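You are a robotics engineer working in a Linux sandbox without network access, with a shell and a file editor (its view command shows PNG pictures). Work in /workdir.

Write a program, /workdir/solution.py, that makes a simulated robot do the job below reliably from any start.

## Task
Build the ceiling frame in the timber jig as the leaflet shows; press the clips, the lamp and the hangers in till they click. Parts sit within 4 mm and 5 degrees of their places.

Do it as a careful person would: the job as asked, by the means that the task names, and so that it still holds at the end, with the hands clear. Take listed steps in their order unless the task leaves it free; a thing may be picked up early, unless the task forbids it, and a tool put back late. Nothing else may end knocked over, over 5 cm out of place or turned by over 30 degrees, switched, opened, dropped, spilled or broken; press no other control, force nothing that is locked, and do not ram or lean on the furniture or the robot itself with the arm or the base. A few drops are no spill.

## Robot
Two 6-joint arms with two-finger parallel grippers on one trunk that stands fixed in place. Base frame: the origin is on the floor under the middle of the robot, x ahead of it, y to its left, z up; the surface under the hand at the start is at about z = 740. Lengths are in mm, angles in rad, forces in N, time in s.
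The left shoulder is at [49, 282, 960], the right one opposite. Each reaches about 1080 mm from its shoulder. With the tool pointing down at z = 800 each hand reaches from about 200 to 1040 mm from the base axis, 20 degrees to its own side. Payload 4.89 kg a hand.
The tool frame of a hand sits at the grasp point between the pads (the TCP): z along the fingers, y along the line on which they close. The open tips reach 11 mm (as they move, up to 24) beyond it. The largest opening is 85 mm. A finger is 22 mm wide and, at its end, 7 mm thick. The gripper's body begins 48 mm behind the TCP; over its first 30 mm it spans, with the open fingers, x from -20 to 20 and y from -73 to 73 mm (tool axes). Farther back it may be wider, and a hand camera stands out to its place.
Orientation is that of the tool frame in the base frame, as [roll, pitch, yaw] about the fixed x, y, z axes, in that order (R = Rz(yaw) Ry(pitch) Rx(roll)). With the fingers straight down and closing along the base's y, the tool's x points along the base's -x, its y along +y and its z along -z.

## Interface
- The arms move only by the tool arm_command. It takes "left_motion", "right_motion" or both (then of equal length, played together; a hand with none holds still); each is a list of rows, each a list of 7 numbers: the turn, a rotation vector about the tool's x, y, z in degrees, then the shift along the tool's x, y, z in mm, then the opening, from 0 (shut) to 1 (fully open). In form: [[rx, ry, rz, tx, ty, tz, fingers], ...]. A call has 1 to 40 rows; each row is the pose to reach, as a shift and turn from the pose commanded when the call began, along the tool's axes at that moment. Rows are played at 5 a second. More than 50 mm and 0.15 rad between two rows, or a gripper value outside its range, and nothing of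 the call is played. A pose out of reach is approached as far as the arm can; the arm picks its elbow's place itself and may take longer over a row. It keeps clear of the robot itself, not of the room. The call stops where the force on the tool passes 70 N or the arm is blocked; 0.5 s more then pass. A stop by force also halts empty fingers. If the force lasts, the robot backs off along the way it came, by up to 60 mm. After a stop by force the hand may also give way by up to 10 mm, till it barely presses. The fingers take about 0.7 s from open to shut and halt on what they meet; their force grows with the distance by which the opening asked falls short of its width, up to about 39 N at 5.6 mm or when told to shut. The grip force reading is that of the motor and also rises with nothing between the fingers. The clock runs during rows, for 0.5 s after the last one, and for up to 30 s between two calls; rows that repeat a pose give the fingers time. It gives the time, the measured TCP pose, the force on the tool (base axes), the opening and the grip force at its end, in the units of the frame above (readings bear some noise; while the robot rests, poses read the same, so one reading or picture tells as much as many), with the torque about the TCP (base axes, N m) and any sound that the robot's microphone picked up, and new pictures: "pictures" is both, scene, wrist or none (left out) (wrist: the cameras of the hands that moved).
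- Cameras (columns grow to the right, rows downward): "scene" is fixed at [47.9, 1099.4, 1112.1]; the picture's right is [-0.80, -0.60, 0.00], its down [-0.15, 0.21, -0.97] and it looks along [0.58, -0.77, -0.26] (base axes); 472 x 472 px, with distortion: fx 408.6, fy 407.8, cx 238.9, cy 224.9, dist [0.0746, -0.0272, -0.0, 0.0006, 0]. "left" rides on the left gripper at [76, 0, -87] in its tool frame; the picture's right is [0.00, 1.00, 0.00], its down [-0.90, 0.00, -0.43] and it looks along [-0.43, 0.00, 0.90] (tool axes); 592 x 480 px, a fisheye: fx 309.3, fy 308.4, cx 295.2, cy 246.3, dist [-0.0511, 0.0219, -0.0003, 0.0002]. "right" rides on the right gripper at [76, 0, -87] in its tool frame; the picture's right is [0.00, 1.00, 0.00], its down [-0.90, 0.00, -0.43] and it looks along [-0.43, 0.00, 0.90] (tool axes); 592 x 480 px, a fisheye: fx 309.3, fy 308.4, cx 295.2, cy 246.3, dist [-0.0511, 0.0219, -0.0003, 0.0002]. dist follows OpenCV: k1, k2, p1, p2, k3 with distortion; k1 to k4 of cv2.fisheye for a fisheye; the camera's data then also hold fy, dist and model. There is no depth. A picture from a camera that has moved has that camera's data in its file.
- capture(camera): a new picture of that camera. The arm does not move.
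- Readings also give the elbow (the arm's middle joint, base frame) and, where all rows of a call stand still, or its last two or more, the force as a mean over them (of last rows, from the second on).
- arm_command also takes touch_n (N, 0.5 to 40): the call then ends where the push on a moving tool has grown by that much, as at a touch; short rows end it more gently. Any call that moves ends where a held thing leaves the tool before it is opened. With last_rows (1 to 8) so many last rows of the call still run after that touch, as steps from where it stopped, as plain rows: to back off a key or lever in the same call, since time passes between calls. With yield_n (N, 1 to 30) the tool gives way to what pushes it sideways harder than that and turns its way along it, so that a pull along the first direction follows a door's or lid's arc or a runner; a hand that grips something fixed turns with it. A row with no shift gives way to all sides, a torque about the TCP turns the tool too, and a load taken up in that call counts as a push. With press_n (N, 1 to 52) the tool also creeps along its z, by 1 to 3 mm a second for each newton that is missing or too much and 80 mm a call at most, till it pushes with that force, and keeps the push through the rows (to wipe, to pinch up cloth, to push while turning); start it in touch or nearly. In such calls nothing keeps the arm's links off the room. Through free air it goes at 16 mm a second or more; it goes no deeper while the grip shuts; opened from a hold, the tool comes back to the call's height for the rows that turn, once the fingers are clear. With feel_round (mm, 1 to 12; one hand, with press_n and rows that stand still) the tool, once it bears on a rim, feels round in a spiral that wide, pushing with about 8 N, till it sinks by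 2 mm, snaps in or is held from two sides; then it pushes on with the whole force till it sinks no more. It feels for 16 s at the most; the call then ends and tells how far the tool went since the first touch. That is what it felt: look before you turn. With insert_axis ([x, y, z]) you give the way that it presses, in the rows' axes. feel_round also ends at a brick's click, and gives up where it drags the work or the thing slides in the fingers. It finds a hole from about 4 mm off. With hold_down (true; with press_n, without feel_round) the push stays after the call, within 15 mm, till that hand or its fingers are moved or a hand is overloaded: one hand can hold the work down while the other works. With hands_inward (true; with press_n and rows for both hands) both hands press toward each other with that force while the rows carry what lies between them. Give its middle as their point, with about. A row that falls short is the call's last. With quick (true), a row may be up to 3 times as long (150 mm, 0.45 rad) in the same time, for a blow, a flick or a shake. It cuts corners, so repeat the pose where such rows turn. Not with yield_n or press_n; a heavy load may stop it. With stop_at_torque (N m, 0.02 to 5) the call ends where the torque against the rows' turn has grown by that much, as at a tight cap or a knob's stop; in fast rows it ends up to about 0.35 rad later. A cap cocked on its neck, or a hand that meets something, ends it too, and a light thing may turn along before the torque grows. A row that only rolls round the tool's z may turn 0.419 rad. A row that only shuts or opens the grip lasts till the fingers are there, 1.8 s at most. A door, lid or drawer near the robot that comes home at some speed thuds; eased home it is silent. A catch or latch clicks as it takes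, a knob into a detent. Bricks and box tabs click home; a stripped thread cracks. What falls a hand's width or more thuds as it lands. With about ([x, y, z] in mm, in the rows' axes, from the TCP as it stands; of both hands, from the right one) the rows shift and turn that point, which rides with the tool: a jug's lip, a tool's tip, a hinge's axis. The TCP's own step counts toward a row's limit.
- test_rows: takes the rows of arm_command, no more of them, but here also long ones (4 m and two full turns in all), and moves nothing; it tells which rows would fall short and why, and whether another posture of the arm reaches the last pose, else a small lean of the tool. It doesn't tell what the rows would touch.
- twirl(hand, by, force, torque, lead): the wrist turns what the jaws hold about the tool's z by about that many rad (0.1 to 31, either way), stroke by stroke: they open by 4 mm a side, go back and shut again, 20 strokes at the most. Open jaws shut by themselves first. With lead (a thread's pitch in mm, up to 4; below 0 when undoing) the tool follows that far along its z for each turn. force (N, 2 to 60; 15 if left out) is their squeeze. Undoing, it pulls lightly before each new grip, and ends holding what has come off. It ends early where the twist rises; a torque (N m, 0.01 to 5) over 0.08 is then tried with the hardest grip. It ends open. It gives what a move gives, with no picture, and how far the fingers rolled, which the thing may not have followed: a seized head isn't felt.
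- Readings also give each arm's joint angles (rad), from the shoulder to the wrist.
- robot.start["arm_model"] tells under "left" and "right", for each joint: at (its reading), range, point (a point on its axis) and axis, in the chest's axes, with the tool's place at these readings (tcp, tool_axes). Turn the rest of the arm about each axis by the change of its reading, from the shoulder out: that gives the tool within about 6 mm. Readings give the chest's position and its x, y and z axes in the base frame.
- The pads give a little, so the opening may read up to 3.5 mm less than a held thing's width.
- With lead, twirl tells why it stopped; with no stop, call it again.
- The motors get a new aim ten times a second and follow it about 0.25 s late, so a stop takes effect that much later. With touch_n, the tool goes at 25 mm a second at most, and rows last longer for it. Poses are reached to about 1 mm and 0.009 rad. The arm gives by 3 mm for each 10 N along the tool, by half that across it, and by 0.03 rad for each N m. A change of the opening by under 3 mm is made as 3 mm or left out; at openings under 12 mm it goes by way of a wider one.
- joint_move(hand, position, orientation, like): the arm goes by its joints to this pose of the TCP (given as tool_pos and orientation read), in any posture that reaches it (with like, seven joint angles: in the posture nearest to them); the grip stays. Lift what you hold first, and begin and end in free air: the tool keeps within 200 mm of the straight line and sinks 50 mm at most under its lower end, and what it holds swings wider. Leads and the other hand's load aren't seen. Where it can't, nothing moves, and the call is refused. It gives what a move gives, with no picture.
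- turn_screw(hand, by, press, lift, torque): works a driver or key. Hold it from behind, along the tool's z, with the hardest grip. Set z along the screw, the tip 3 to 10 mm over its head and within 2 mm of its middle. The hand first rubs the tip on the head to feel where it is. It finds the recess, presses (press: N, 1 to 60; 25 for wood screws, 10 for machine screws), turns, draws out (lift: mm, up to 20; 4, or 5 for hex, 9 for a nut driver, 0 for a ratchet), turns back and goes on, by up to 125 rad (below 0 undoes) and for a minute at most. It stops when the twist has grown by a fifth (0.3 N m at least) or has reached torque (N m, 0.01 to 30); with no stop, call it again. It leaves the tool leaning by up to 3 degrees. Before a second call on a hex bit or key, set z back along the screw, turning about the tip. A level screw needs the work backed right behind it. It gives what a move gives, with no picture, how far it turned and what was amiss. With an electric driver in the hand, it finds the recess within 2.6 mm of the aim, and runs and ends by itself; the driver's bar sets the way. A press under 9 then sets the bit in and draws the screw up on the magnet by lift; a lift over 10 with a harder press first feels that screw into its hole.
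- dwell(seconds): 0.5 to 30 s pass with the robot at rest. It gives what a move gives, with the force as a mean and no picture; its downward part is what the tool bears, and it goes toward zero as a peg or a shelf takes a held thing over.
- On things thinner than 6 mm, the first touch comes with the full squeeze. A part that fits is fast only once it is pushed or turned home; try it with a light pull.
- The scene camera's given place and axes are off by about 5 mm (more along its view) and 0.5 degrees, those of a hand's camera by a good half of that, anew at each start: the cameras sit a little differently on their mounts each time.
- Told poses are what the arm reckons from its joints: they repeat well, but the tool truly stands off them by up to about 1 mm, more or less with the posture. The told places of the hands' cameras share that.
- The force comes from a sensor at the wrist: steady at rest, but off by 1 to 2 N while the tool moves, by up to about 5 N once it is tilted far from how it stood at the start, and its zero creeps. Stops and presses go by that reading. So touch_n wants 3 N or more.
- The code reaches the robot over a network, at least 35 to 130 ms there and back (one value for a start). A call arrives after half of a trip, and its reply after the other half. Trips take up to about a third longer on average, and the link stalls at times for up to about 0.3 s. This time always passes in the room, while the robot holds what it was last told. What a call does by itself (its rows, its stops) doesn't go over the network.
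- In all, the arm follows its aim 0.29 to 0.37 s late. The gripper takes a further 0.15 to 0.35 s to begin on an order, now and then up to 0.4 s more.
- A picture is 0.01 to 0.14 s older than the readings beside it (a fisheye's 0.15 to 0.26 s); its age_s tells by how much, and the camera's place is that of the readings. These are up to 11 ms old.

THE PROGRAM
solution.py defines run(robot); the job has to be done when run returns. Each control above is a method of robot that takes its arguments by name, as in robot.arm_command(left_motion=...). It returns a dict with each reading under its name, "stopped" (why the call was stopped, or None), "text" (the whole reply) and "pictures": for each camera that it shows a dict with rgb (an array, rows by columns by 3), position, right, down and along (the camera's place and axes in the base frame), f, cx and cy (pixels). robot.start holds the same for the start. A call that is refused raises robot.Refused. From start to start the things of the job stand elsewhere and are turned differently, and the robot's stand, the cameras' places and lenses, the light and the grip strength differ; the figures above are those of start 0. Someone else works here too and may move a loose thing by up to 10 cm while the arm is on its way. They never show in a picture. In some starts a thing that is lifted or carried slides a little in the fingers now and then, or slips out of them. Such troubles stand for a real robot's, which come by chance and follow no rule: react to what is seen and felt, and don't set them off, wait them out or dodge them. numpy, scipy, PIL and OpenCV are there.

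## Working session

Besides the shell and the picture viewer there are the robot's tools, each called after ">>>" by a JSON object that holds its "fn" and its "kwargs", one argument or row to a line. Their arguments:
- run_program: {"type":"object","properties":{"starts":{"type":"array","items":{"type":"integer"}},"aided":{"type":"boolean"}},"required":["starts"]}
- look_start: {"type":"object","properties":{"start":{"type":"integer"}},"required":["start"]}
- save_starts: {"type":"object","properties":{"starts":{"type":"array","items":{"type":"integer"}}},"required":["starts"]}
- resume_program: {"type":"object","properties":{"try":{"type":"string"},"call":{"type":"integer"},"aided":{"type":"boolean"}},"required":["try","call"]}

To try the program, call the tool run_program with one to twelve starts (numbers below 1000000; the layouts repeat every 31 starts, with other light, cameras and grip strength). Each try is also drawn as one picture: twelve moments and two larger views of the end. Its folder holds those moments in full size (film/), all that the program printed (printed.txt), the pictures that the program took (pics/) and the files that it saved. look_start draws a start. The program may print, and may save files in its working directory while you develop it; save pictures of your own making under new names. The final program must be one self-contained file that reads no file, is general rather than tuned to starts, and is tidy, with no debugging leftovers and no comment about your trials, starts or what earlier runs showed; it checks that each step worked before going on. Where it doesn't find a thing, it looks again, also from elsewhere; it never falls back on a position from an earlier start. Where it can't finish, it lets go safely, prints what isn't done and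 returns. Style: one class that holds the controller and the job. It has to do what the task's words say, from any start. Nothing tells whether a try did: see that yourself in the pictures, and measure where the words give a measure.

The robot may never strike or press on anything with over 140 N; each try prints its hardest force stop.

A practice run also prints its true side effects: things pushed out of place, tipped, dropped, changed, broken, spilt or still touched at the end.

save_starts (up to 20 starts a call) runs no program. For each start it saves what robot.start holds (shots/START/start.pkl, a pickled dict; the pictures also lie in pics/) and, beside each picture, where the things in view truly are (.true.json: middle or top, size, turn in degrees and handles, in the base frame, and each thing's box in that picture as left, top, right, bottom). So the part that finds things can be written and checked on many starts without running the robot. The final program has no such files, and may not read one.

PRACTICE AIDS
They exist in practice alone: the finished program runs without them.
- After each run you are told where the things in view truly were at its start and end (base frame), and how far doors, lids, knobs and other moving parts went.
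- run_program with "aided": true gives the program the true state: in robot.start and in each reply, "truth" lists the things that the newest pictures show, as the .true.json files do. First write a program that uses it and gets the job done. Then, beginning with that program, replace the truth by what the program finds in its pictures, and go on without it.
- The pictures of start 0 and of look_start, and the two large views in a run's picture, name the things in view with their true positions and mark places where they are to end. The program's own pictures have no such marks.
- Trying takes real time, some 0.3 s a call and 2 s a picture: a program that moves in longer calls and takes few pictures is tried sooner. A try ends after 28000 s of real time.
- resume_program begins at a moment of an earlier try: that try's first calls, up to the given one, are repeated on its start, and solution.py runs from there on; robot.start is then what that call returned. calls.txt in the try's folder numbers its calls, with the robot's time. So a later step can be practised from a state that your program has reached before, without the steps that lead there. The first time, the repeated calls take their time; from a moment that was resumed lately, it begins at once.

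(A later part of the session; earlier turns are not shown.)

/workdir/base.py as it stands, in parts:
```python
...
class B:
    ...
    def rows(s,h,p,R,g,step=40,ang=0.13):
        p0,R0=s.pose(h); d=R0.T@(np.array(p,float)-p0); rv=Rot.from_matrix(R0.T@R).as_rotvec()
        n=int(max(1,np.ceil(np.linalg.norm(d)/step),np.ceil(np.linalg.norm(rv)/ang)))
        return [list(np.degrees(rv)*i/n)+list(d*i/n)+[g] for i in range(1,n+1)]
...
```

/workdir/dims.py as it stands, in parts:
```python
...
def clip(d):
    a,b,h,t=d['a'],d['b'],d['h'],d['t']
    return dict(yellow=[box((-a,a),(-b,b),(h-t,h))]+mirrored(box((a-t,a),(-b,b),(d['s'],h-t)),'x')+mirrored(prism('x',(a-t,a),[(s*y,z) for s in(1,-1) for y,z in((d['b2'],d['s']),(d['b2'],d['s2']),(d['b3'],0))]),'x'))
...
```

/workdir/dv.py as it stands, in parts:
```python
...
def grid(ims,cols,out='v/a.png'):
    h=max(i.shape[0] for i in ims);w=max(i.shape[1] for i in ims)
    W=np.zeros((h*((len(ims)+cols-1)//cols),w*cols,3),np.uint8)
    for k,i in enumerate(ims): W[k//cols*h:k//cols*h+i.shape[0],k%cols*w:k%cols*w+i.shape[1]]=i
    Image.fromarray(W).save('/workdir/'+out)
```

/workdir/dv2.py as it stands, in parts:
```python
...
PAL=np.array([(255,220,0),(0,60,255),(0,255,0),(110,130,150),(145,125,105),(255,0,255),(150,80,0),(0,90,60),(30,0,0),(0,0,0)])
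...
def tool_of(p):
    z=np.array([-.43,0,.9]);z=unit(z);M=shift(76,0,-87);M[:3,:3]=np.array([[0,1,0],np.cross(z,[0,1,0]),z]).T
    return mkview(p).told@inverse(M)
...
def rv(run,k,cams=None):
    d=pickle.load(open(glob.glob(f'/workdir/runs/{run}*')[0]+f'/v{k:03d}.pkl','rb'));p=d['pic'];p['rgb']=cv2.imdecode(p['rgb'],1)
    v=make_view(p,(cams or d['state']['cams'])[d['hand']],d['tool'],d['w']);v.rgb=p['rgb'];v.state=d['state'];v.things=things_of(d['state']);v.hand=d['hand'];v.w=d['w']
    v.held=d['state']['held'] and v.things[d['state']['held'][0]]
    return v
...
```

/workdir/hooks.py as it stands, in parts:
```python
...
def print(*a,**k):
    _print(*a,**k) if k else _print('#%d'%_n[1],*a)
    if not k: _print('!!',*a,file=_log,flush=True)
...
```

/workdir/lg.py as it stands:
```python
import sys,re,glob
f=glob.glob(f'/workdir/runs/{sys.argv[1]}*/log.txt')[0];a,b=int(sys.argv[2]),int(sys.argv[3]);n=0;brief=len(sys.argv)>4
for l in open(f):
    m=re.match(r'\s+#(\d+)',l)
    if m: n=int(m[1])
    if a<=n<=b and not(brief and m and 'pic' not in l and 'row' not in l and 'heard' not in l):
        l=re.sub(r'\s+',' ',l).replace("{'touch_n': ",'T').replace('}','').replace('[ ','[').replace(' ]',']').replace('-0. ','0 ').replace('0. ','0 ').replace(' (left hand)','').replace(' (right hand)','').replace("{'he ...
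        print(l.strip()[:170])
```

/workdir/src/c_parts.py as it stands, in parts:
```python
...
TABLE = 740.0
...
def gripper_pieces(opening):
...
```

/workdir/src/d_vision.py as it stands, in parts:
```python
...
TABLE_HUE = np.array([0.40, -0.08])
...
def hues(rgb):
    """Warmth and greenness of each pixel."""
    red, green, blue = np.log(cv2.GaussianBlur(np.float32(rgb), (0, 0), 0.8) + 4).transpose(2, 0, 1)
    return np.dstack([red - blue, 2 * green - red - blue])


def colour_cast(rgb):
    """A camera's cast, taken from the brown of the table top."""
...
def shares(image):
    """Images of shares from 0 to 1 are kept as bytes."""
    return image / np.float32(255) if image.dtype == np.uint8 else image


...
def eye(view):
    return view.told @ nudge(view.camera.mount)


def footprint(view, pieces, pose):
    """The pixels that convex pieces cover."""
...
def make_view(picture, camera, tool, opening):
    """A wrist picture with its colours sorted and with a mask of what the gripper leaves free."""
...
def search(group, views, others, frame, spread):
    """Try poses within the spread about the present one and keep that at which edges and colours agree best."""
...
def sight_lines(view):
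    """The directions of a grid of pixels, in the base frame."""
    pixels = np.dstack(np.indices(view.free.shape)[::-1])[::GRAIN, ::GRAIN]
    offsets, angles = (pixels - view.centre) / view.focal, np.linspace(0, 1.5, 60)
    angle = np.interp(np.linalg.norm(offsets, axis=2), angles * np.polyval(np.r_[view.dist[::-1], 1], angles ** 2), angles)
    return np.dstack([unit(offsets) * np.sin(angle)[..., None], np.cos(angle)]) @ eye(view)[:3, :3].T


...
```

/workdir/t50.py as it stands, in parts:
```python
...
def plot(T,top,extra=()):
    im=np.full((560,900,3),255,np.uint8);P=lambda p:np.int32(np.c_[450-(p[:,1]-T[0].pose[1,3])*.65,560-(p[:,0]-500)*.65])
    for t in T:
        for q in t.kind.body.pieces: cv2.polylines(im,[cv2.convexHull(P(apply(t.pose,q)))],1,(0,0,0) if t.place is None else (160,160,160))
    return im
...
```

>>> {"fn": "run_program", "kwargs": {
  "starts": [152,105,110,111,113,116],
  "aided": true
}}

```text
start 152: the program ran to its end; ended at 727 s after 302 calls; force stops 0; side effects: none; picture: runs/018_start152/film.png
truly, at the start (base frame, mm): long channel middle [804.0, 409.0, 753.0], turned -2.0 degrees; blue-ended channel middle [712.0, 628.0, 753.0], turned 8.0 degrees; long channel middle [784.0, 512.0, 753.0], turned -2.0 degrees; blue-ended channel middle [770.0, -56.0, 753.0], turned -2.0 degrees; lamp bracket middle [907.0, -197.0, 753.0], turned 1.0 degrees; cross clip middle [655.0, -322.0, 760.0], turned 169.0 degrees; cross clip middle [707.0, -171.0, 760.0], turned 162.0 degrees; ceiling hanger middle [1082.0, 582.0, 756.0], turned 146.0 degrees; cross clip middle [900.0, -350.0, 760.0], turned -178.0 degrees; cross clip middle [815.0, -334.0, 760.0], turned -95.0 degrees; ceiling hanger middle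 [1039.0, -221.0, 756.0], turned -41.0 degrees; spot lamp middle [1018.0, -106.0, 767.0], turned 166.0 degrees
truly, at the end (base frame, mm): long channel middle [855.0, 200.0, 765.0], turned -90.0 degrees; blue-ended channel middle [784.0, 275.0, 792.0], turned 0.0 degrees; long channel middle [715.0, 200.0, 765.0], turned 90.0 degrees; blue-ended channel middle [784.0, 125.0, 792.0], turned 0.0 degrees; lamp bracket middle [785.0, 201.0, 783.0], turned 90.0 degrees; cross clip middle [716.0, 275.0, 788.0], turned 90.0 degrees; cross clip middle [855.0, 275.0, 788.0], turned -90.0 degrees; ceiling hanger middle [784.0, 125.0, 852.0], turned -180.0 degrees; cross clip middle [855.0, 125.0, 788.0], turned 90.0 degrees; cross clip middle [715.0, 125.0, 788.0], turned -90.0 degrees; ceiling hanger middle [784.0, 275.0, 852.0], turned 180.0 degrees; spot lamp middle [785.0, 201.0, 795.0], turned -127.0 degrees
#272 ceiling hanger: the part is not where it was; looking again

start 105: the program ran to its end; ended at 152 s after 39 calls; force stops 0; side effects: none; picture: runs/018_start105/film.png
truly, at the start (base frame, mm): long channel middle [683.0, 285.0, 753.0], turned 1.0 degrees; blue-ended channel middle [779.0, 556.0, 753.0], turned 9.0 degrees; long channel middle [828.0, 393.0, 753.0], turned -11.0 degrees; blue-ended channel middle [697.0, -181.0, 753.0], turned -3.0 degrees; lamp bracket middle [817.0, -324.0, 753.0], turned -103.0 degrees; cross clip middle [607.0, -265.0, 760.0], turned -90.0 degrees; cross clip middle [618.0, -452.0, 760.0], turned 88.0 degrees; ceiling hanger middle [1019.0, 387.0, 756.0], turned -11.0 degrees; cross clip middle [694.0, -323.0, 760.0], turned -35.0 degrees; cross clip middle [732.0, -491.0, 760.0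], turned 178.0 degrees; ceiling hanger middle [917.0, -197.0, 756.0], turned -100.0 degrees; spot lamp middle [949.0, -359.0, 767.0], turned -53.0 degrees
truly, at the end (base frame, mm): long channel middle [683.0, 285.0, 753.0], turned 1.0 degrees; blue-ended channel middle [779.0, 556.0, 753.0], turned 9.0 degrees; long channel middle [828.0, 393.0, 753.0], turned -11.0 degrees; blue-ended channel middle [697.0, -181.0, 753.0], turned -3.0 degrees; lamp bracket middle [817.0, -324.0, 753.0], turned -103.0 degrees; cross clip middle [607.0, -265.0, 760.0], turned -90.0 degrees; cross clip middle [618.0, -452.0, 760.0], turned 88.0 degrees; ceiling hanger middle [1019.0, 387.0, 756.0], turned -11.0 degrees; cross clip middle [694.0, -323.0, 760.0], turned -35.0 degrees; cross clip middle [732.0, -491.0, 760.0], turned 178.0 degrees; ceiling hanger middle [917.0, -197.0, 756.0], turned -100.0 degrees; spot lamp middle [949.0, -359.0, 767.0], turned -53.0 degrees
#38 Stopped: the jig or the leaflet is not to be seen. Not done: long channel, long channel, blue-ended channel, blue-ended channel, cross clip, cross clip, cross clip, cross clip, lamp bracket, spot lamp, ceiling hanger, ceiling hanger

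start 110: the program ran to its end; ended at 693 s after 305 calls; force stops 0; side effects: none; picture: runs/018_start110/film.png
truly, at the start (base frame, mm): long channel middle [629.0, 373.0, 753.0], turned 1.0 degrees; blue-ended channel middle [686.0, 651.0, 753.0], turned -45.0 degrees; long channel middle [682.0, 474.0, 753.0], turned -2.0 degrees; blue-ended channel middle [647.0, -85.0, 753.0], turned -4.0 degrees; lamp bracket middle [847.0, -161.0, 753.0], turned 96.0 degrees; cross clip middle [520.0, 76.0, 761.0], turned -98.0 degrees; cross clip middle [528.0, -207.0, 760.0], turned -174.0 degrees; ceiling hanger middle [948.0, 620.0, 756.0], turned 69.0 degrees; cross clip middle [620.0, -344.0, 760.0], turned 91.0 degrees; cross clip middle [773.0, -296.0, 760.0], turned 81.0 degrees; ceiling hanger middle [648.0, -225.0, 756.0], turned 87.0 degrees; spot lamp middle [711.0, -411.0, 767.0], turned -73.0 degrees
truly, at the end (base frame, mm): long channel middle [616.0, 150.0, 765.0], turned 90.0 degrees; blue-ended channel middle [686.0, 225.0, 792.0], turned -180.0 degrees; long channel middle [755.0, 150.0, 765.0], turned 90.0 degrees; blue-ended channel middle [686.0, 75.0, 792.0], turned 0.0 degrees; lamp bracket middle [687.0, 150.0, 783.0], turned -90.0 degrees; cross clip middle [755.0, 75.0, 788.0], turned -90.0 degrees; cross clip middle [756.0, 225.0, 788.0], turned -90.0 degrees; ceiling hanger middle [686.0, 225.0, 852.0], turned 179.0 degrees; cross clip middle [616.0, 225.0, 788.0], turned 90.0 degrees; cross clip middle [616.0, 75.0, 788.0], turned 90.0 degrees; ceiling hanger middle [686.0, 75.0, 852.0], turned 180.0 degrees; spot lamp middle [687.0, 150.0, 795.0], turned -150.0 degrees
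#80 blue-ended channel: the part slipped out of the fingers; looking again
#113 blue-ended channel: the part slipped out of the fingers; looking again

start 111: the program ran to its end; ended at 582 s after 259 calls; force stops 0; side effects: none; picture: runs/018_start111/film.png
truly, at the start (base frame, mm): long channel middle [768.0, 224.0, 753.0], turned 3.0 degrees; blue-ended channel middle [718.0, 483.0, 753.0], turned 15.0 degrees; long channel middle [761.0, 319.0, 753.0], turned 0.0 degrees; blue-ended channel middle [712.0, -209.0, 753.0], turned -3.0 degrees; lamp bracket middle [827.0, -322.0, 753.0], turned -105.0 degrees; cross clip middle [710.0, -523.0, 760.0], turned -12.0 degrees; cross clip middle [612.0, -464.0, 760.0], turned 106.0 degrees; ceiling hanger middle [1003.0, 308.0, 756.0], turned -119.0 degrees; cross clip middle [634.0, -365.0, 760.0], turned 10.0 degrees; cross clip middle [851.0, -509.0, 760.0], turned 110.0 degrees; ceiling hanger middle [1024.0, -310.0, 756.0], turned -61.0 degrees; spot lamp middle [943.0, -494.0, 767.0], turned 74.0 degrees
truly, at the end (base frame, mm): long channel middle [714.0, 0.0, 765.0], turned -90.0 degrees; blue-ended channel middle [784.0, 75.0, 792.0], turned 0.0 degrees; long channel middle [855.0, 0.0, 765.0], turned -90.0 degrees; blue-ended channel middle [784.0, -75.0, 792.0], turned 0.0 degrees; lamp bracket middle [785.0, 0.0, 783.0], turned -90.0 degrees; cross clip middle [855.0, 75.0, 788.0], turned 90.0 degrees; cross clip middle [855.0, -75.0, 788.0], turned 90.0 degrees; ceiling hanger middle [784.0, -75.0, 852.0], turned -180.0 degrees; cross clip middle [714.0, 75.0, 788.0], turned -90.0 degrees; cross clip middle [714.0, -75.0, 788.0], turned 90.0 degrees; ceiling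 hanger middle [784.0, 75.0, 852.0], turned -180.0 degrees; spot lamp middle [785.0, 0.0, 795.0], turned -165.0 degrees

start 113: the program ran to its end; ended at 625 s after 278 calls; force stops 0; side effects: none; picture: runs/018_start113/film.png
truly, at the start (base frame, mm): long channel middle [768.0, 366.0, 753.0], turned -3.0 degrees; blue-ended channel middle [736.0, 636.0, 753.0], turned 117.0 degrees; long channel middle [832.0, 458.0, 753.0], turned -179.0 degrees; blue-ended channel middle [738.0, -72.0, 753.0], turned -1.0 degrees; lamp bracket middle [751.0, -368.0, 753.0], turned -169.0 degrees; cross clip middle [710.0, -176.0, 760.0], turned -76.0 degrees; cross clip middle [619.0, -260.0, 760.0], turned -89.0 degrees; ceiling hanger middle [1023.0, 575.0, 756.0], turned 122.0 degrees; cross clip middle [819.0, -183.0, 760.0], turned -6.0 degrees; cross clip middle [938.0, -230.0, 760.0], turned 28.0 degrees; ceiling hanger middle [924.0, -23.0, 756.0], turned 142.0 degrees; spot lamp middle [735.0, -269.0, 767.0], turned 179.0 degrees
truly, at the end (base frame, mm): long channel middle [855.0, 150.0, 765.0], turned -90.0 degrees; blue-ended channel middle [784.0, 225.0, 792.0], turned -180.0 degrees; long channel middle [715.0, 150.0, 765.0], turned -90.0 degrees; blue-ended channel middle [784.0, 75.0, 792.0], turned 180.0 degrees; lamp bracket middle [785.0, 151.0, 783.0], turned 90.0 degrees; cross clip middle [715.0, 75.0, 788.0], turned -90.0 degrees; cross clip middle [715.0, 225.0, 788.0], turned -90.0 degrees; ceiling hanger middle [784.0, 75.0, 852.0], turned 180.0 degrees; cross clip middle [855.0, 75.0, 788.0], turned -90.0 degrees; cross clip middle [855.0, 225.0, 788.0], turned 90.0 degrees; ceiling hanger middle [784.0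, 225.0, 852.0], turned 180.0 degrees; spot lamp middle [785.0, 151.0, 795.0], turned -136.0 degrees

start 116: the program ran to its end; ended at 680 s after 293 calls; force stops 0; side effects: none; picture: runs/018_start116/film.png
truly, at the start (base frame, mm): long channel middle [810.0, 364.0, 753.0], turned -1.0 degrees; blue-ended channel middle [745.0, 648.0, 753.0], turned -107.0 degrees; long channel middle [747.0, 464.0, 753.0], turned -180.0 degrees; blue-ended channel middle [825.0, -394.0, 753.0], turned -159.0 degrees; lamp bracket middle [937.0, -229.0, 753.0], turned -86.0 degrees; cross clip middle [692.0, -231.0, 760.0], turned -68.0 degrees; cross clip middle [643.0, -380.0, 760.0], turned 31.0 degrees; ceiling hanger middle [901.0, 676.0, 756.0], turned 137.0 degrees; cross clip middle [680.0, -73.0, 760.0], turned -83.0 degrees; cross clip middle [767.0, -116.0, 760.0], turned -104.0 degrees; ceiling hanger middle [880.0, -38.0, 756.0], turned -170.0 degrees; spot lamp middle [886.0, -131.0, 767.0], turned -77.0 degrees
truly, at the end (base frame, mm): long channel middle [715.0, 150.0, 765.0], turned 90.0 degrees; blue-ended channel middle [785.0, 225.0, 792.0], turned -180.0 degrees; long channel middle [855.0, 150.0, 765.0], turned 90.0 degrees; blue-ended channel middle [785.0, 75.0, 792.0], turned -180.0 degrees; lamp bracket middle [785.0, 150.0, 783.0], turned -90.0 degrees; cross clip middle [715.0, 225.0, 788.0], turned 90.0 degrees; cross clip middle [855.0, 75.0, 788.0], turned -90.0 degrees; ceiling hanger middle [785.0, 75.0, 852.0], turned -180.0 degrees; cross clip middle [855.0, 225.0, 788.0], turned -90.0 degrees; cross clip middle [715.0, 75.0, 788.0], turned -90.0 degrees; ceiling hanger middle [785.0, 225.0, 852.0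], turned -179.0 degrees; spot lamp middle [785.0, 150.0, 795.0], turned -165.0 degrees
#97 cross clip: the part is not where it was; looking again
#229 ceiling hanger: the part slipped out of the fingers; looking again
```

```bash
cd /workdir && cat t11.py && cat dv2.py && cat sh.py && python lg.py 018_start105 0 40 b | head -60
```

```text
from dv2 import *
exec(open('src/f_job.py').read())
LEAF.update({1:(1033,104,-83)})
for a in sys.argv[1:]:
    t0=time.time()
    if '_' in a:
        s=int(a.split('start')[1])%31;V=[rv(a,k) for k in range(8)];c={h:Record(mount=np.zeros(6)) for h in HANDS}
        for v in V: v.camera=c[v.hand]
    else: s=int(a);V,c=views_of(s)
    b=FrameBuilder.__new__(FrameBuilder);b.top=None;FV=[sight_fingers(m,V) for m in c.values()];o=[];E=[]
    for least in (.35,.5):
        b.spot_things(V,[],least);calibrate([t for t in b.things if t.kind not in(LEAFLET,LAMP)],V,FV)
    known=b.things
    for t in known:
        K=t.kind;tr=[(c_,y) for n,c_,y,_ in TR[s] if n==K.name]+([(np.array(LEAF[s]),LEAF[s][2])] if K is LEAFLET and s in LEAF else [])
        p=centre(t);yaw=np.degrees(np.arctan2(t.pose[1,0],t.pose[0,0]));bad=False
        if tr:
            c_,y=min(tr,key=lambda a:np.linalg.norm(a[0][:2]-p[:2]));bad=np.linalg.norm(p[:2]-c_[:2])>6 or (K not in(LAMP,HANGER) and abs((yaw-y+90)%180-90)>2)
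            if K in(CLIP,LONG,BLUE): E.append(p[:2]-c_[:2])
        ag=agreement([t],best_views(t,V,4),known)
        if ag.edges<.62: o.append(K.name[:3]+'e%.0f'%(100*ag.edges))
        if not np.allclose(t.pose[2],K.rests[0][2],atol=.01): o.append(K.name[:3]+' ODD REST')
        if bad or t.score<.5: o.append(K.name[:3]+'%.0f'%(100*t.score)+('!(%.0f,%.0f)'%(*(p-c_)[:2],) if bad else ''))
    if len(known)<14: o.append('MISSING')
    print(a,'%.0fs'%(time.time()-t0),*o,np.sqrt(np.mean(np.square(E))).round(1),flush=True);pickle.dump([(t.kind.name,t.pose) for t in known],open(f'v/found{s}.pkl','wb'))
import glob,pickle,sys,re,ast,time
for f in sorted(glob.glob('/workdir/src/[a-e]_*.py')): exec(compile(open(f).read(),f,'exec'))
from dv import grid,mkview
from t7 import TR,SV,LEAF,survey
np.set_printoptions(precision=2,suppress=True,linewidth=220)
def views_of(s):
    S=pickle.load(open(f'/workdir/runs/007_start{s}/survey.pkl','rb'))
    cams={d['hand']:Record(mount=np.zeros(6),cast=colour_cast(d['pic']['rgb'])) for d in S[:2]}
    V=[]
    for d in S: v=make_view(d['pic'],cams[d['hand']],d['tool'],d['w']);v.rgb=d['pic']['rgb'];V.append(v)
    return V,cams
def draw(v,things,scale=1,others=None,size=None,gam=.8):
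    im=cv2.resize((255*np.clip((v.tone/255.)**2,0,1)**gam).astype(np.uint8),None,fx=scale,fy=scale,interpolation=cv2.INTER_CUBIC);c=None
    for t in things:
        e=edges(t,v,things if others is None else others)
        if e:
            uv=(e.pixels+.5)*scale-.5
            if c is None: c=((uv.min(0)+uv.max(0))/2).astype(int)
            for u in uv: cv2.circle(im,tuple(np.round(u*16).astype(int).tolist()),10 if scale<1.5 else 16,(255,0,0),-1,cv2.LINE_AA,4)
    if size:
        c=(np.array(im.shape[1::-1])//2 if c is None else c)+size;im=np.pad(im,((size,size),(size,size),(0,0)));im=im[c[1]-size//2:c[1]+size//2,c[0]-size//2:c[0]+size//2]
    return np.rot90(im,2).copy()
PAL=np.array([(255,220,0),(0,60,255),(0,255,0),(110,130,150),(145,125,105),(255,0,255),(150,80,0),(0,90,60),(30,0,0),(0,0,0)])
def shades(v): return np.rot90(np.clip(v.shades@PAL*(.3+.7*v.free[...,None]),0,255).astype(np.uint8),2)
def tool_of(p):
    z=np.array([-.43,0,.9]);z=unit(z);M=shift(76,0,-87);M[:3,:3]=np.array([[0,1,0],np.cross(z,[0,1,0]),z]).T
    return mkview(p).told@inverse(M)
KINDS={k.name:k for k in (JIG,LEAFLET,LONG,BLUE,CLIP,BRACKET,LAMP,HANGER)}
def things_of(st): return [Record(kind=KINDS[n],pose=p,place=pl) for n,p,pl in st['things']]
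def rv(run,k,cams=None):
    d=pickle.load(open(glob.glob(f'/workdir/runs/{run}*')[0]+f'/v{k:03d}.pkl','rb'));p=d['pic'];p['rgb']=cv2.imdecode(p['rgb'],1)
    v=make_view(p,(cams or d['state']['cams'])[d['hand']],d['tool'],d['w']);v.rgb=p['rgb'];v.state=d['state'];v.things=things_of(d['state']);v.hand=d['hand'];v.w=d['w']
    v.held=d['state']['held'] and v.things[d['state']['held'][0]]
    return v
def drawm(v,t,scale=3,size=660,gam=.55,others=()):
    im=cv2.resize((255*np.clip((v.tone/255.)**2,0,1)**gam).astype(np.uint8),None,fx=scale,fy=scale,interpolation=cv2.INTER_CUBIC)
    e=edges(t,v,others);c=np.array(im.shape[1::-1])//2
    if e:
        lw=max(1.1,.45*np.linalg.norm(e.gain,axis=1).mean());m,g=matches(e,lw+.9);uv=(e.pixels+.5)*scale-.5;c=((uv.min(0)+uv.max(0))/2).astype(int)
        for u,a,b in zip(uv,m,g): cv2.circle(im,tuple(np.round(u*16).astype(int).tolist()),24 if scale>1.5 else 12,(0,200,0) if b and abs(a)<lw else (255,0,0) if b else (0,0,255),-1,cv2.LINE_AA,4)
    c=c+size;im=np.pad(im,((size,size),(size,size),(0,0)));return np.rot90(im[c[1]-size//2:c[1]+size//2,c[0]-size//2:c[0]+size//2],2).copy()
def rt(run,k): return pickle.load(open(glob.glob(f'/workdir/runs/{run}*')[0]+f'/v{k:03d}.pkl','rb'))
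def nv(run): return len(glob.glob(glob.glob(f'/workdir/runs/{run}*')[0]+'/v*.pkl'))
from dv2 import *
run=sys.argv[1];ims=[]
for k in sys.argv[3:]:
    v=rv(run,int(k.rstrip('n')));im=draw(v,[] if k[-1]=='n' else [t for t in v.things if t.kind is not LEAFLET],float(sys.argv[2]),gam=.7);cv2.putText(im,k,(5,25),0,.8,(255,255,0),2);ims.append(im)
grid(ims,min(len(ims),3 if float(sys.argv[2])<1.2 else 2))
#5 pic 0
#7 pic 1
#9 pic 2
#11 pic 3
#14 pic 4
#16 pic 5
#18 pic 6
#20 pic 7
fit finger [-0.5 -1.3 -1.2 0 0 0.] e0.77 c0.70 sh1.00
fit finger [0 0 0 0 0 -0.] e0.76 c0.70 sh1.00
fit finger [-2.1 1.5 4.1 0 0 0.] e0.73 c0.02 sh1.00
fit finger [0 0 0.1 0 0 0.] e0.73 c0.02 sh1.00
#23 pic 8
#25 pic 9
#27 pic 10
#29 pic 11
#32 pic 12
#34 pic 13
#36 pic 14
#38 pic 15
fit finger [0 0.2 -0.3 0 0 0.] e0.75 c0.70 sh1.00
fit finger [0 0 0 0 0 0.] e0.77 c0.69 sh1.00
fit finger [0 0.1 0 0 0 0.] e0.74 c0.02 sh1.00
fit finger [0 0 0 0 0 0.] e0.74 c0.02 sh1.00
!! Stopped: the jig or the leaflet is not to be seen. Not done: long channel, long channel, blue-ended channel, blue-ended channel, cross clip, cross clip, cross clip, cr
```

View /workdir/runs/018_start105/film.png

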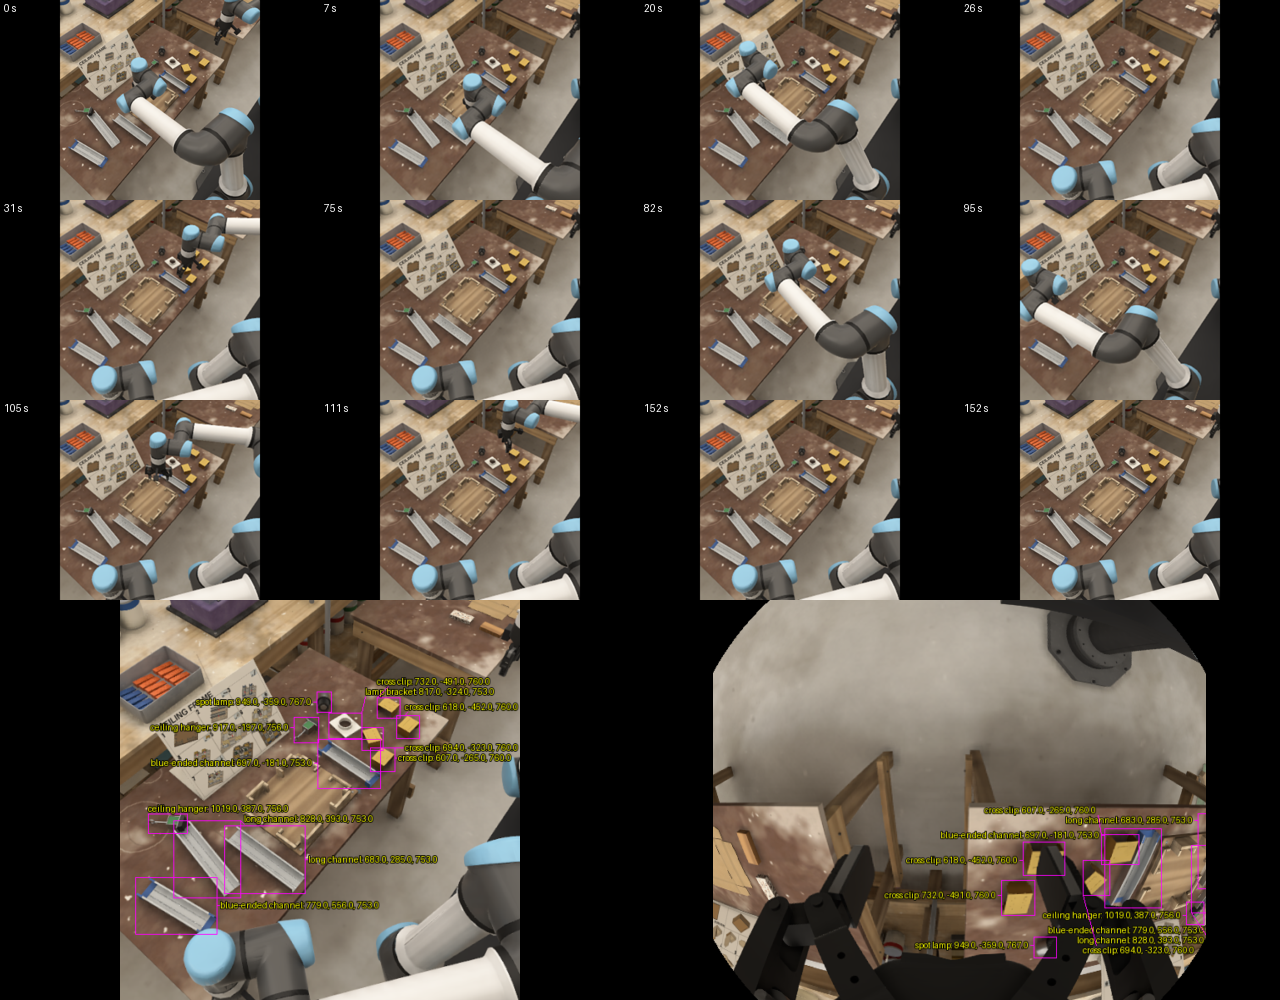

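```bash
cd /workdir && export OMP_NUM_THREADS=1 OPENBLAS_NUM_THREADS=1 && ls runs/018_start105/ runs/018_start105/pics | head -40 && cat > t63.py <<'EOF'
from dv2 import *
run='018_start105'
V=[rv(run,k) for k in range(8)]
for v in V: print(v.hand,v.camera.cast,colour_cast(v.rgb))
ims=[]
for k in (0,4,5):
    v=V[k];ims.append(np.rot90(v.rgb,2).copy())
for k in (0,4,5):
    v=V[k];ims.append(np.rot90(np.clip(shares(v.shades)@PAL,0,255).astype(np.uint8),2).copy())
grid(ims,3)
EOF
python - < t63.py
```

```text
runs/018_start105/:
calls.txt
film
film.png
log.txt
pics
printed.txt
solution.py
v000.pkl
v001.pkl
v002.pkl
v003.pkl
v004.pkl
v005.pkl
v006.pkl
v007.pkl
v008.pkl
v009.pkl
v010.pkl
v011.pkl
v012.pkl
v013.pkl
v014.pkl
v015.pkl

runs/018_start105/pics:
000_left.json
000_left.png
000_right.json
000_right.png
000_scene.json
000_scene.png
006_left.json
006_left.png
008_left.json
008_left.png
011_left.json
011_left.png
014_left.json
014_left.png
left [0.08 0.02] [0.08 0.02]
left [0.08 0.02] [0.08 0.02]
left [0.08 0.02] [0.08 0.02]
left [0.08 0.02] [0.08 0.02]
right [-0.05  0.05] [-0.04  0.05]
right [-0.05  0.05] [-0.07  0.05]
right [-0.05  0.05] [-0.07  0.05]
right [-0.05  0.05] [-0.06  0.05]
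```

View /workdir/v/a.png

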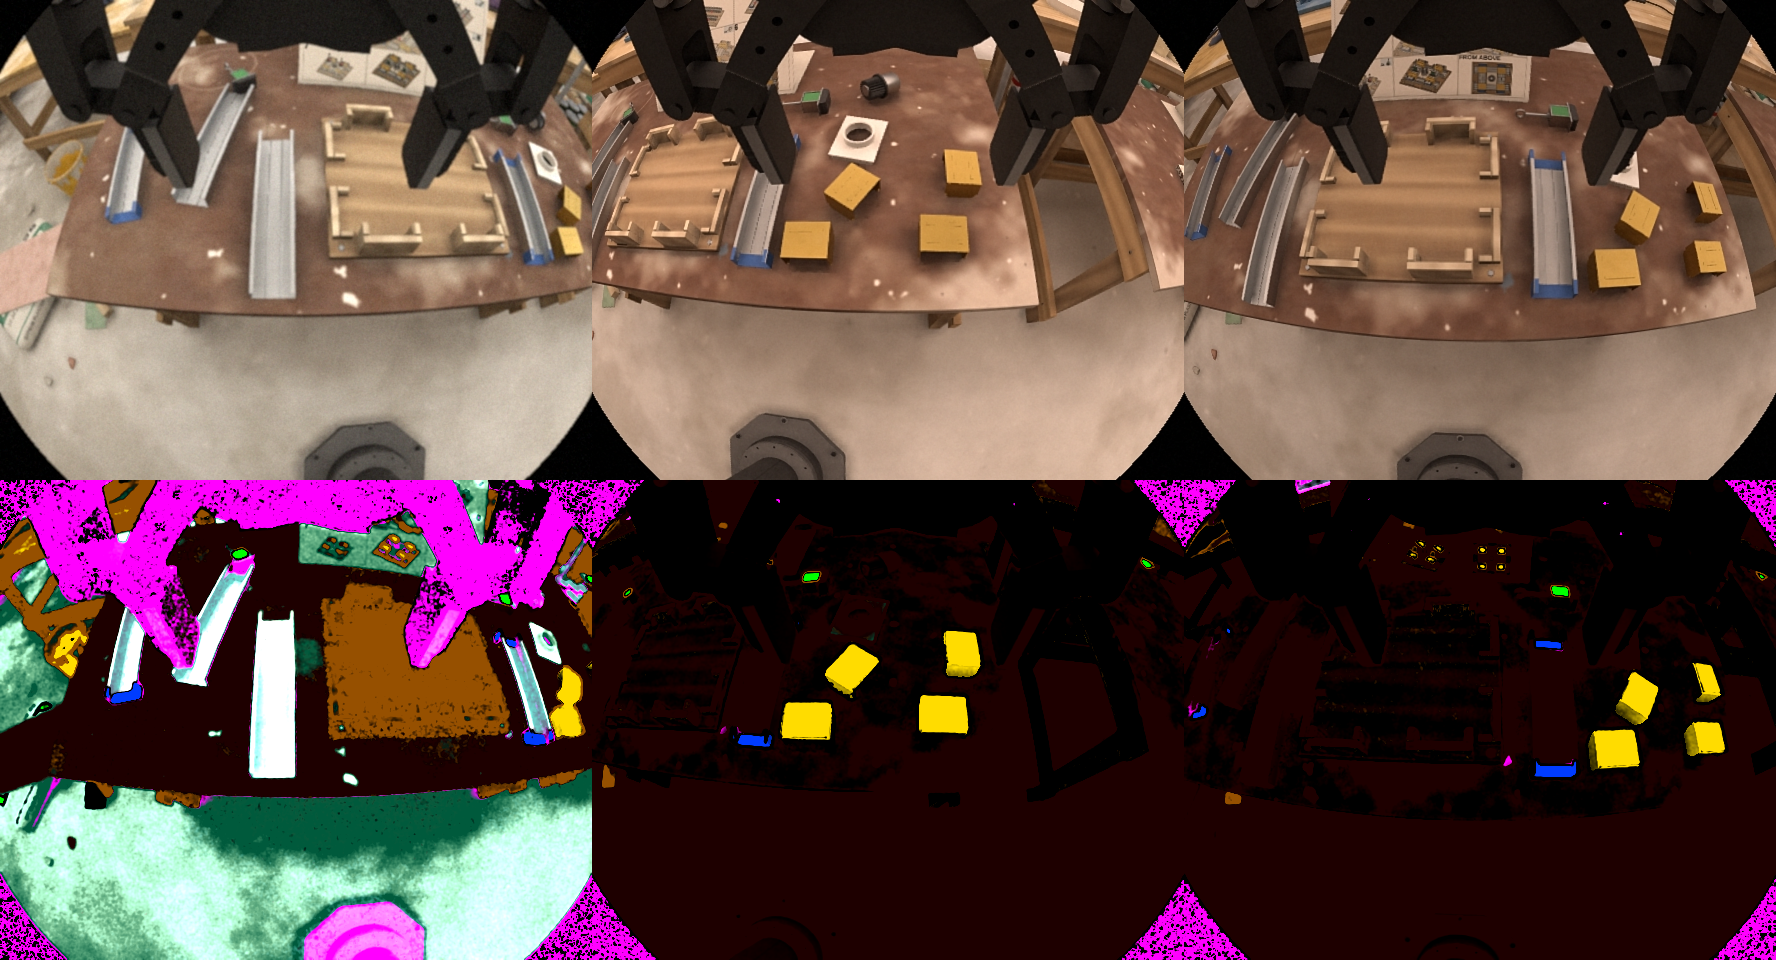

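```bash
cd /workdir && export OMP_NUM_THREADS=1 OPENBLAS_NUM_THREADS=1 && cat > t64.py <<'EOF'
from dv2 import *
import json,os
seen=set();rows=[]
def load(f):
    p=json.load(open(f[:-4]+'.json'));p['rgb']=cv2.imread(f)[...,::-1].copy();return p
files=sorted(glob.glob('runs/*/pics/000_left.png')+glob.glob('runs/*/pics/000_right.png')+glob.glob('shots/*/pics/000_left.png')+glob.glob('shots/*/pics/000_right.png'))
print(len(files));print(open(files[0][:-4]+'.json').read()[:600])
EOF
python - < t64.py; ls shots | head -50 | tr '\n' ' '; ls shots/3 shots/3/pics
```

```text
192
{"position": [467.9, 131.0, 1083.7], "right": [0.0016, 1.0, 0.0006], "down": [0.9031, -0.0018, 0.4293], "along": [0.4293, -0.0002, -0.9031], "f": 309.3, "cx": 295.2, "cy": 246.3, "fy": 308.4, "dist": [-0.0511, 0.0219, -0.0003, 0.0002], "model": "fisheye", "age_s": 0.224}
0 1 10 11 12 13 14 15 16 17 18 19 2 20 21 22 23 24 25 26 27 28 29 3 30 4 5 6 7 8 9 shots/3:
pics
start.pkl

shots/3/pics:
000_left.json
000_left.png
000_left.true.json
000_right.json
000_right.png
000_right.true.json
000_scene.json
000_scene.png
000_scene.true.json
```

```bash
cd /workdir && export OMP_NUM_THREADS=1 OPENBLAS_NUM_THREADS=1 && cat > t64.py <<'EOF'
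from dv2 import *
import json,os
seen=set();rows=[]
def load(f):
    p=json.load(open(f[:-4]+'.json'));p['rgb']=cv2.imread(f)[...,::-1].copy();return p
files=sorted(glob.glob('runs/*/pics/000_left.png')+glob.glob('runs/*/pics/000_right.png')+glob.glob('shots/*/pics/000_left.png')+glob.glob('shots/*/pics/000_right.png'))
for f in files:
    key=(re.search(r'(start|shots/)(\d+)',f)[2],f[-8:])
    if key in seen: continue
    seen.add(key);p=load(f);rgb=p['rgb']
    tool=tool_of(p);v=make_view(p,Record(mount=np.zeros(6),cast=np.zeros(2)),tool,85.)
    m=cv2.erode(footprint(v,gripper_pieces(85.),tool),np.ones((21,21)))&(v.lit>0)
    px=rgb[m>0].astype(float);b=px.mean(1);px=px[(b>np.percentile(b,40))&(b<np.percentile(b,85))]
    r,g,bl=np.log(px.mean(0)+1e-3);old=colour_cast(rgb)
    rows.append((*old,r-bl,2*g-r-bl,px.mean()))
    if abs(old[0]-(r-bl))>.2: print(key,np.array(rows[-1]))
R=np.array(rows);pickle.dump(R,open('v/casts.pkl','wb'))
print(len(R),R.min(0),R.max(0),R.mean(0),R.std(0))
d=R[:,:2]-R[:,2:4];print(np.median(d,0),np.percentile(d,[0,2,10,90,98,100],axis=0).T)
import matplotlib;matplotlib.use('Agg');import matplotlib.pyplot as plt
f,a=plt.subplots(1,2,figsize=(10,4));a[0].plot(R[:,2],R[:,0],'.');a[1].plot(R[:,3],R[:,1],'.');f.savefig('v/a.png')
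EOF
python - < t64.py
```

```text
('10', 'ight.png') [-0.    0.02  0.29  0.11 42.04]
('0', 'left.png') [ 0.02  0.03  0.22  0.05 39.07]
('0', 'ight.png') [ 0.01  0.01  0.23  0.03 32.09]
('12', 'left.png') [ 0.04  0.02  0.3   0.03 33.98]
('16', 'ight.png') [ 0.08  0.    0.31  0.03 37.94]
('17', 'left.png') [ 0.09  0.02  0.33  0.01 26.06]
('17', 'ight.png') [ 0.07  0.03  0.34  0.06 35.9 ]
('19', 'left.png') [ 0.09 -0.02  0.33 -0.01 34.38]
('19', 'ight.png') [ 0.04  0.01  0.31  0.02 42.72]
('24', 'left.png') [ 0.13 -0.03  0.36 -0.03 43.69]
('26', 'left.png') [ 0.12 -0.01  0.42 -0.01 34.83]
('27', 'left.png') [ 0.09  0.01  0.31  0.03 28.59]
('27', 'ight.png') [ 0.07  0.02  0.31  0.05 33.56]
('1', 'left.png') [ 0.08  0.02  0.32  0.04 28.77]
('1', 'ight.png') [ 0.05  0.03  0.35  0.02 46.91]
('3', 'left.png') [ 0.13  0.01  0.41  0.02 41.86]
('4', 'left.png') [ 0.08  0.03  0.29  0.05 28.44]
('6', 'left.png') [ 0.03  0.03  0.27  0.05 40.26]
('6', 'ight.png') [ 0.13  0.01  0.33  0.03 25.81]
('7', 'left.png') [-0.03  0.02  0.2   0.02 48.73]
('11', 'ight.png') [ 0.09 -0.01  0.34  0.01 29.89]
('13', 'left.png') [ 0.09  0.02  0.31  0.02 29.4 ]
('13', 'ight.png') [ 0.07  0.03  0.33  0.04 36.71]
('14', 'left.png') [ 0.01  0.02  0.23  0.03 35.3 ]
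('15', 'left.png') [ 0.11  0.01  0.36  0.02 33.98]
('15', 'ight.png') [ 0.07  0.03  0.27  0.06 32.4 ]
('18', 'left.png') [-0.01  0.02  0.19  0.04 29.37]
('18', 'ight.png') [ 0.03  0.03  0.3   0.04 54.02]
('20', 'left.png') [ 0.02  0.04  0.3   0.03 33.68]
('21', 'left.png') [ 0.02  0.03  0.22  0.05 24.6 ]
('21', 'ight.png') [ 0.08  0.    0.31  0.03 28.41]
('22', 'left.png') [ 0.08  0.03  0.29  0.06 22.14]
('25', 'left.png') [ 0.18  0.    0.49 -0.01 48.07]
('25', 'ight.png') [ 0.02  0.02  0.3   0.03 38.85]
('28', 'left.png') [ 0.05  0.03  0.31  0.03 35.77]
('28', 'ight.png') [ 0.04  0.02  0.27  0.03 32.34]
('29', 'ight.png') [ 0.03  0.01  0.28  0.02 40.16]
('30', 'left.png') [ 0.16 -0.01  0.37 -0.01 31.48]
('45', 'left.png') [ 0.01  0.03  0.28  0.06 36.69]
('47', 'left.png') [ 0.05  0.01  0.27  0.02 39.33]
('47', 'ight.png') [ 0.13 -0.01  0.36  0.01 29.9 ]
('50', 'ight.png') [ 0.1   0.02  0.33  0.06 28.75]
('55', 'ight.png') [ 0.06  0.02  0.35  0.06 46.43]
('83', 'left.png') [ 0.11  0.02  0.37  0.04 36.65]
('83', 'ight.png') [ 0.13  0.    0.35  0.01 34.57]
('90', 'left.png') [ 0.07  0.02  0.32  0.04 35.23]
('90', 'ight.png') [ 0.09  0.01  0.3   0.03 32.33]
('91', 'left.png') [ 0.08  0.03  0.29  0.04 26.66]
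('92', 'ight.png') [ 0.09  0.05  0.42  0.1  41.26]
('77', 'ight.png') [ 0.01  0.05  0.23  0.09 28.62]
('81', 'left.png') [ 0.05  0.04  0.29  0.05 39.12]
('105', 'ight.png') [-0.05  0.05  0.52 -0.03 28.65]
('110', 'left.png') [ 0.04  0.01  0.25  0.02 36.41]
('111', 'left.png') [ 0.08  0.03  0.38  0.02 43.05]
('111', 'ight.png') [ 0.05  0.03  0.31  0.05 47.16]
('113', 'left.png') [-0.07  0.02  0.2   0.01 45.15]
('152', 'left.png') [ 0.08  0.02  0.34  0.03 33.64]
110 [-0.07 -0.03  0.08 -0.03 22.14] [ 0.18  0.05  0.52  0.11 54.02] [ 0.05  0.02  0.26  0.03 33.14] [0.05 0.02 0.08 0.02 6.32]
[-0.2  -0.01] [[-0.58 -0.31 -0.27 -0.15 -0.13 -0.12]
 [-0.09 -0.03 -0.03 -0.    0.01  0.08]]Traceback (most recent call last):
  File "<stdin>", line 20, in <module>
ModuleNotFoundError: No module named 'matplotlib'
```

```bash
cd /workdir && export OMP_NUM_THREADS=1 OPENBLAS_NUM_THREADS=1 && cat > t64.py <<'EOF'
from dv2 import *
import json,os
seen=set();rows=[];keys=[]
def load(f):
    p=json.load(open(f[:-4]+'.json'));p['rgb']=cv2.imread(f)[...,::-1].copy();return p
def cast2(v):
    rgb=v.tone**2/256;hue=hues(rgb)
    black=np.median(hue[footprint(v,gripper_pieces(85.),v.tool)&(v.lit>0)>0],axis=0)
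    rays=sight_lines(v);o=eye(v)[:3,3];pts=o+rays*((o[2]-TABLE)/np.maximum(-rays[...,2],.01))[...,None]
    on=(np.abs(pts[...,0]-800)<250)&(np.abs(pts[...,1])<550)&(v.free[::4,::4]>0)
    h=hue[::4,::4][on]-TABLE_HUE;off=black-(0.16,0.015)
    for _ in range(12):
        w=np.exp(-(((h-off)/(0.1,0.04))**2).sum(axis=1));off=w@h/(w.sum()+1e-9)
    return black,off,on.sum(),w.sum(),w@rgb[::4,::4][on].mean(1)/w.sum()
files=sorted(glob.glob('runs/*/pics/000_left.png')+glob.glob('runs/*/pics/000_right.png')+glob.glob('shots/*/pics/000_left.png')+glob.glob('shots/*/pics/000_right.png'))
for f in files:
    key=(re.search(r'(start|shots/)(\d+)',f)[2],f[-8:])
    if key in seen: continue
    seen.add(key);p=load(f);rgb=p['rgb']
    tool=tool_of(p);v=make_view(p,Record(mount=np.zeros(6),cast=np.zeros(2)),tool,85.)
    old=colour_cast(rgb);black,new,n,ws,br=cast2(v)
    rows.append((*old,*black,*new,n,ws,br))
    if abs(old-new).max()>.03: print(key,np.array(rows[-1]))
R=np.array(rows)
print(len(R));print(np.percentile(R,[0,2,10,50,90,98,100],axis=0).T)
d=R[:,2:4]-R[:,4:6];print(np.percentile(d,[0,2,10,50,90,98,100],axis=0).T)
d=R[:,0:2]-R[:,4:6];print(np.percentile(d,[0,2,10,50,90,98,100],axis=0).T)
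EOF
python - < t64.py
```

```text
('105', 'ight.png') [  -0.05    0.05    0.43   -0.04    0.25   -0.04 4025.   1379.72   82.57]
110
[[  -0.07   -0.06   -0.02    0.05    0.11    0.13    0.18]
 [  -0.03   -0.01    0.      0.02    0.04    0.05    0.05]
 [   0.04    0.05    0.1     0.18    0.26    0.32    0.43]
 [  -0.04   -0.02    0.01    0.03    0.05    0.07    0.07]
 [  -0.08   -0.06   -0.01    0.05    0.1     0.16    0.25]
 [  -0.04   -0.02    0.      0.02    0.04    0.05    0.06]
 [3752.   3960.14 4239.6  5631.   7270.6  8159.88 8481.  ]
 [ 708.71  904.55 1143.4  1566.21 2112.22 2580.35 3001.22]
 [  60.28   69.97   77.41   85.54   97.71  106.23  112.66]]
[[ 0.1   0.11  0.12  0.13  0.16  0.18  0.18]
 [-0.    0.    0.01  0.01  0.02  0.02  0.03]]
[[-0.3  -0.01 -0.    0.    0.01  0.01  0.02]
 [-0.01 -0.   -0.   -0.    0.    0.    0.1 ]]
```

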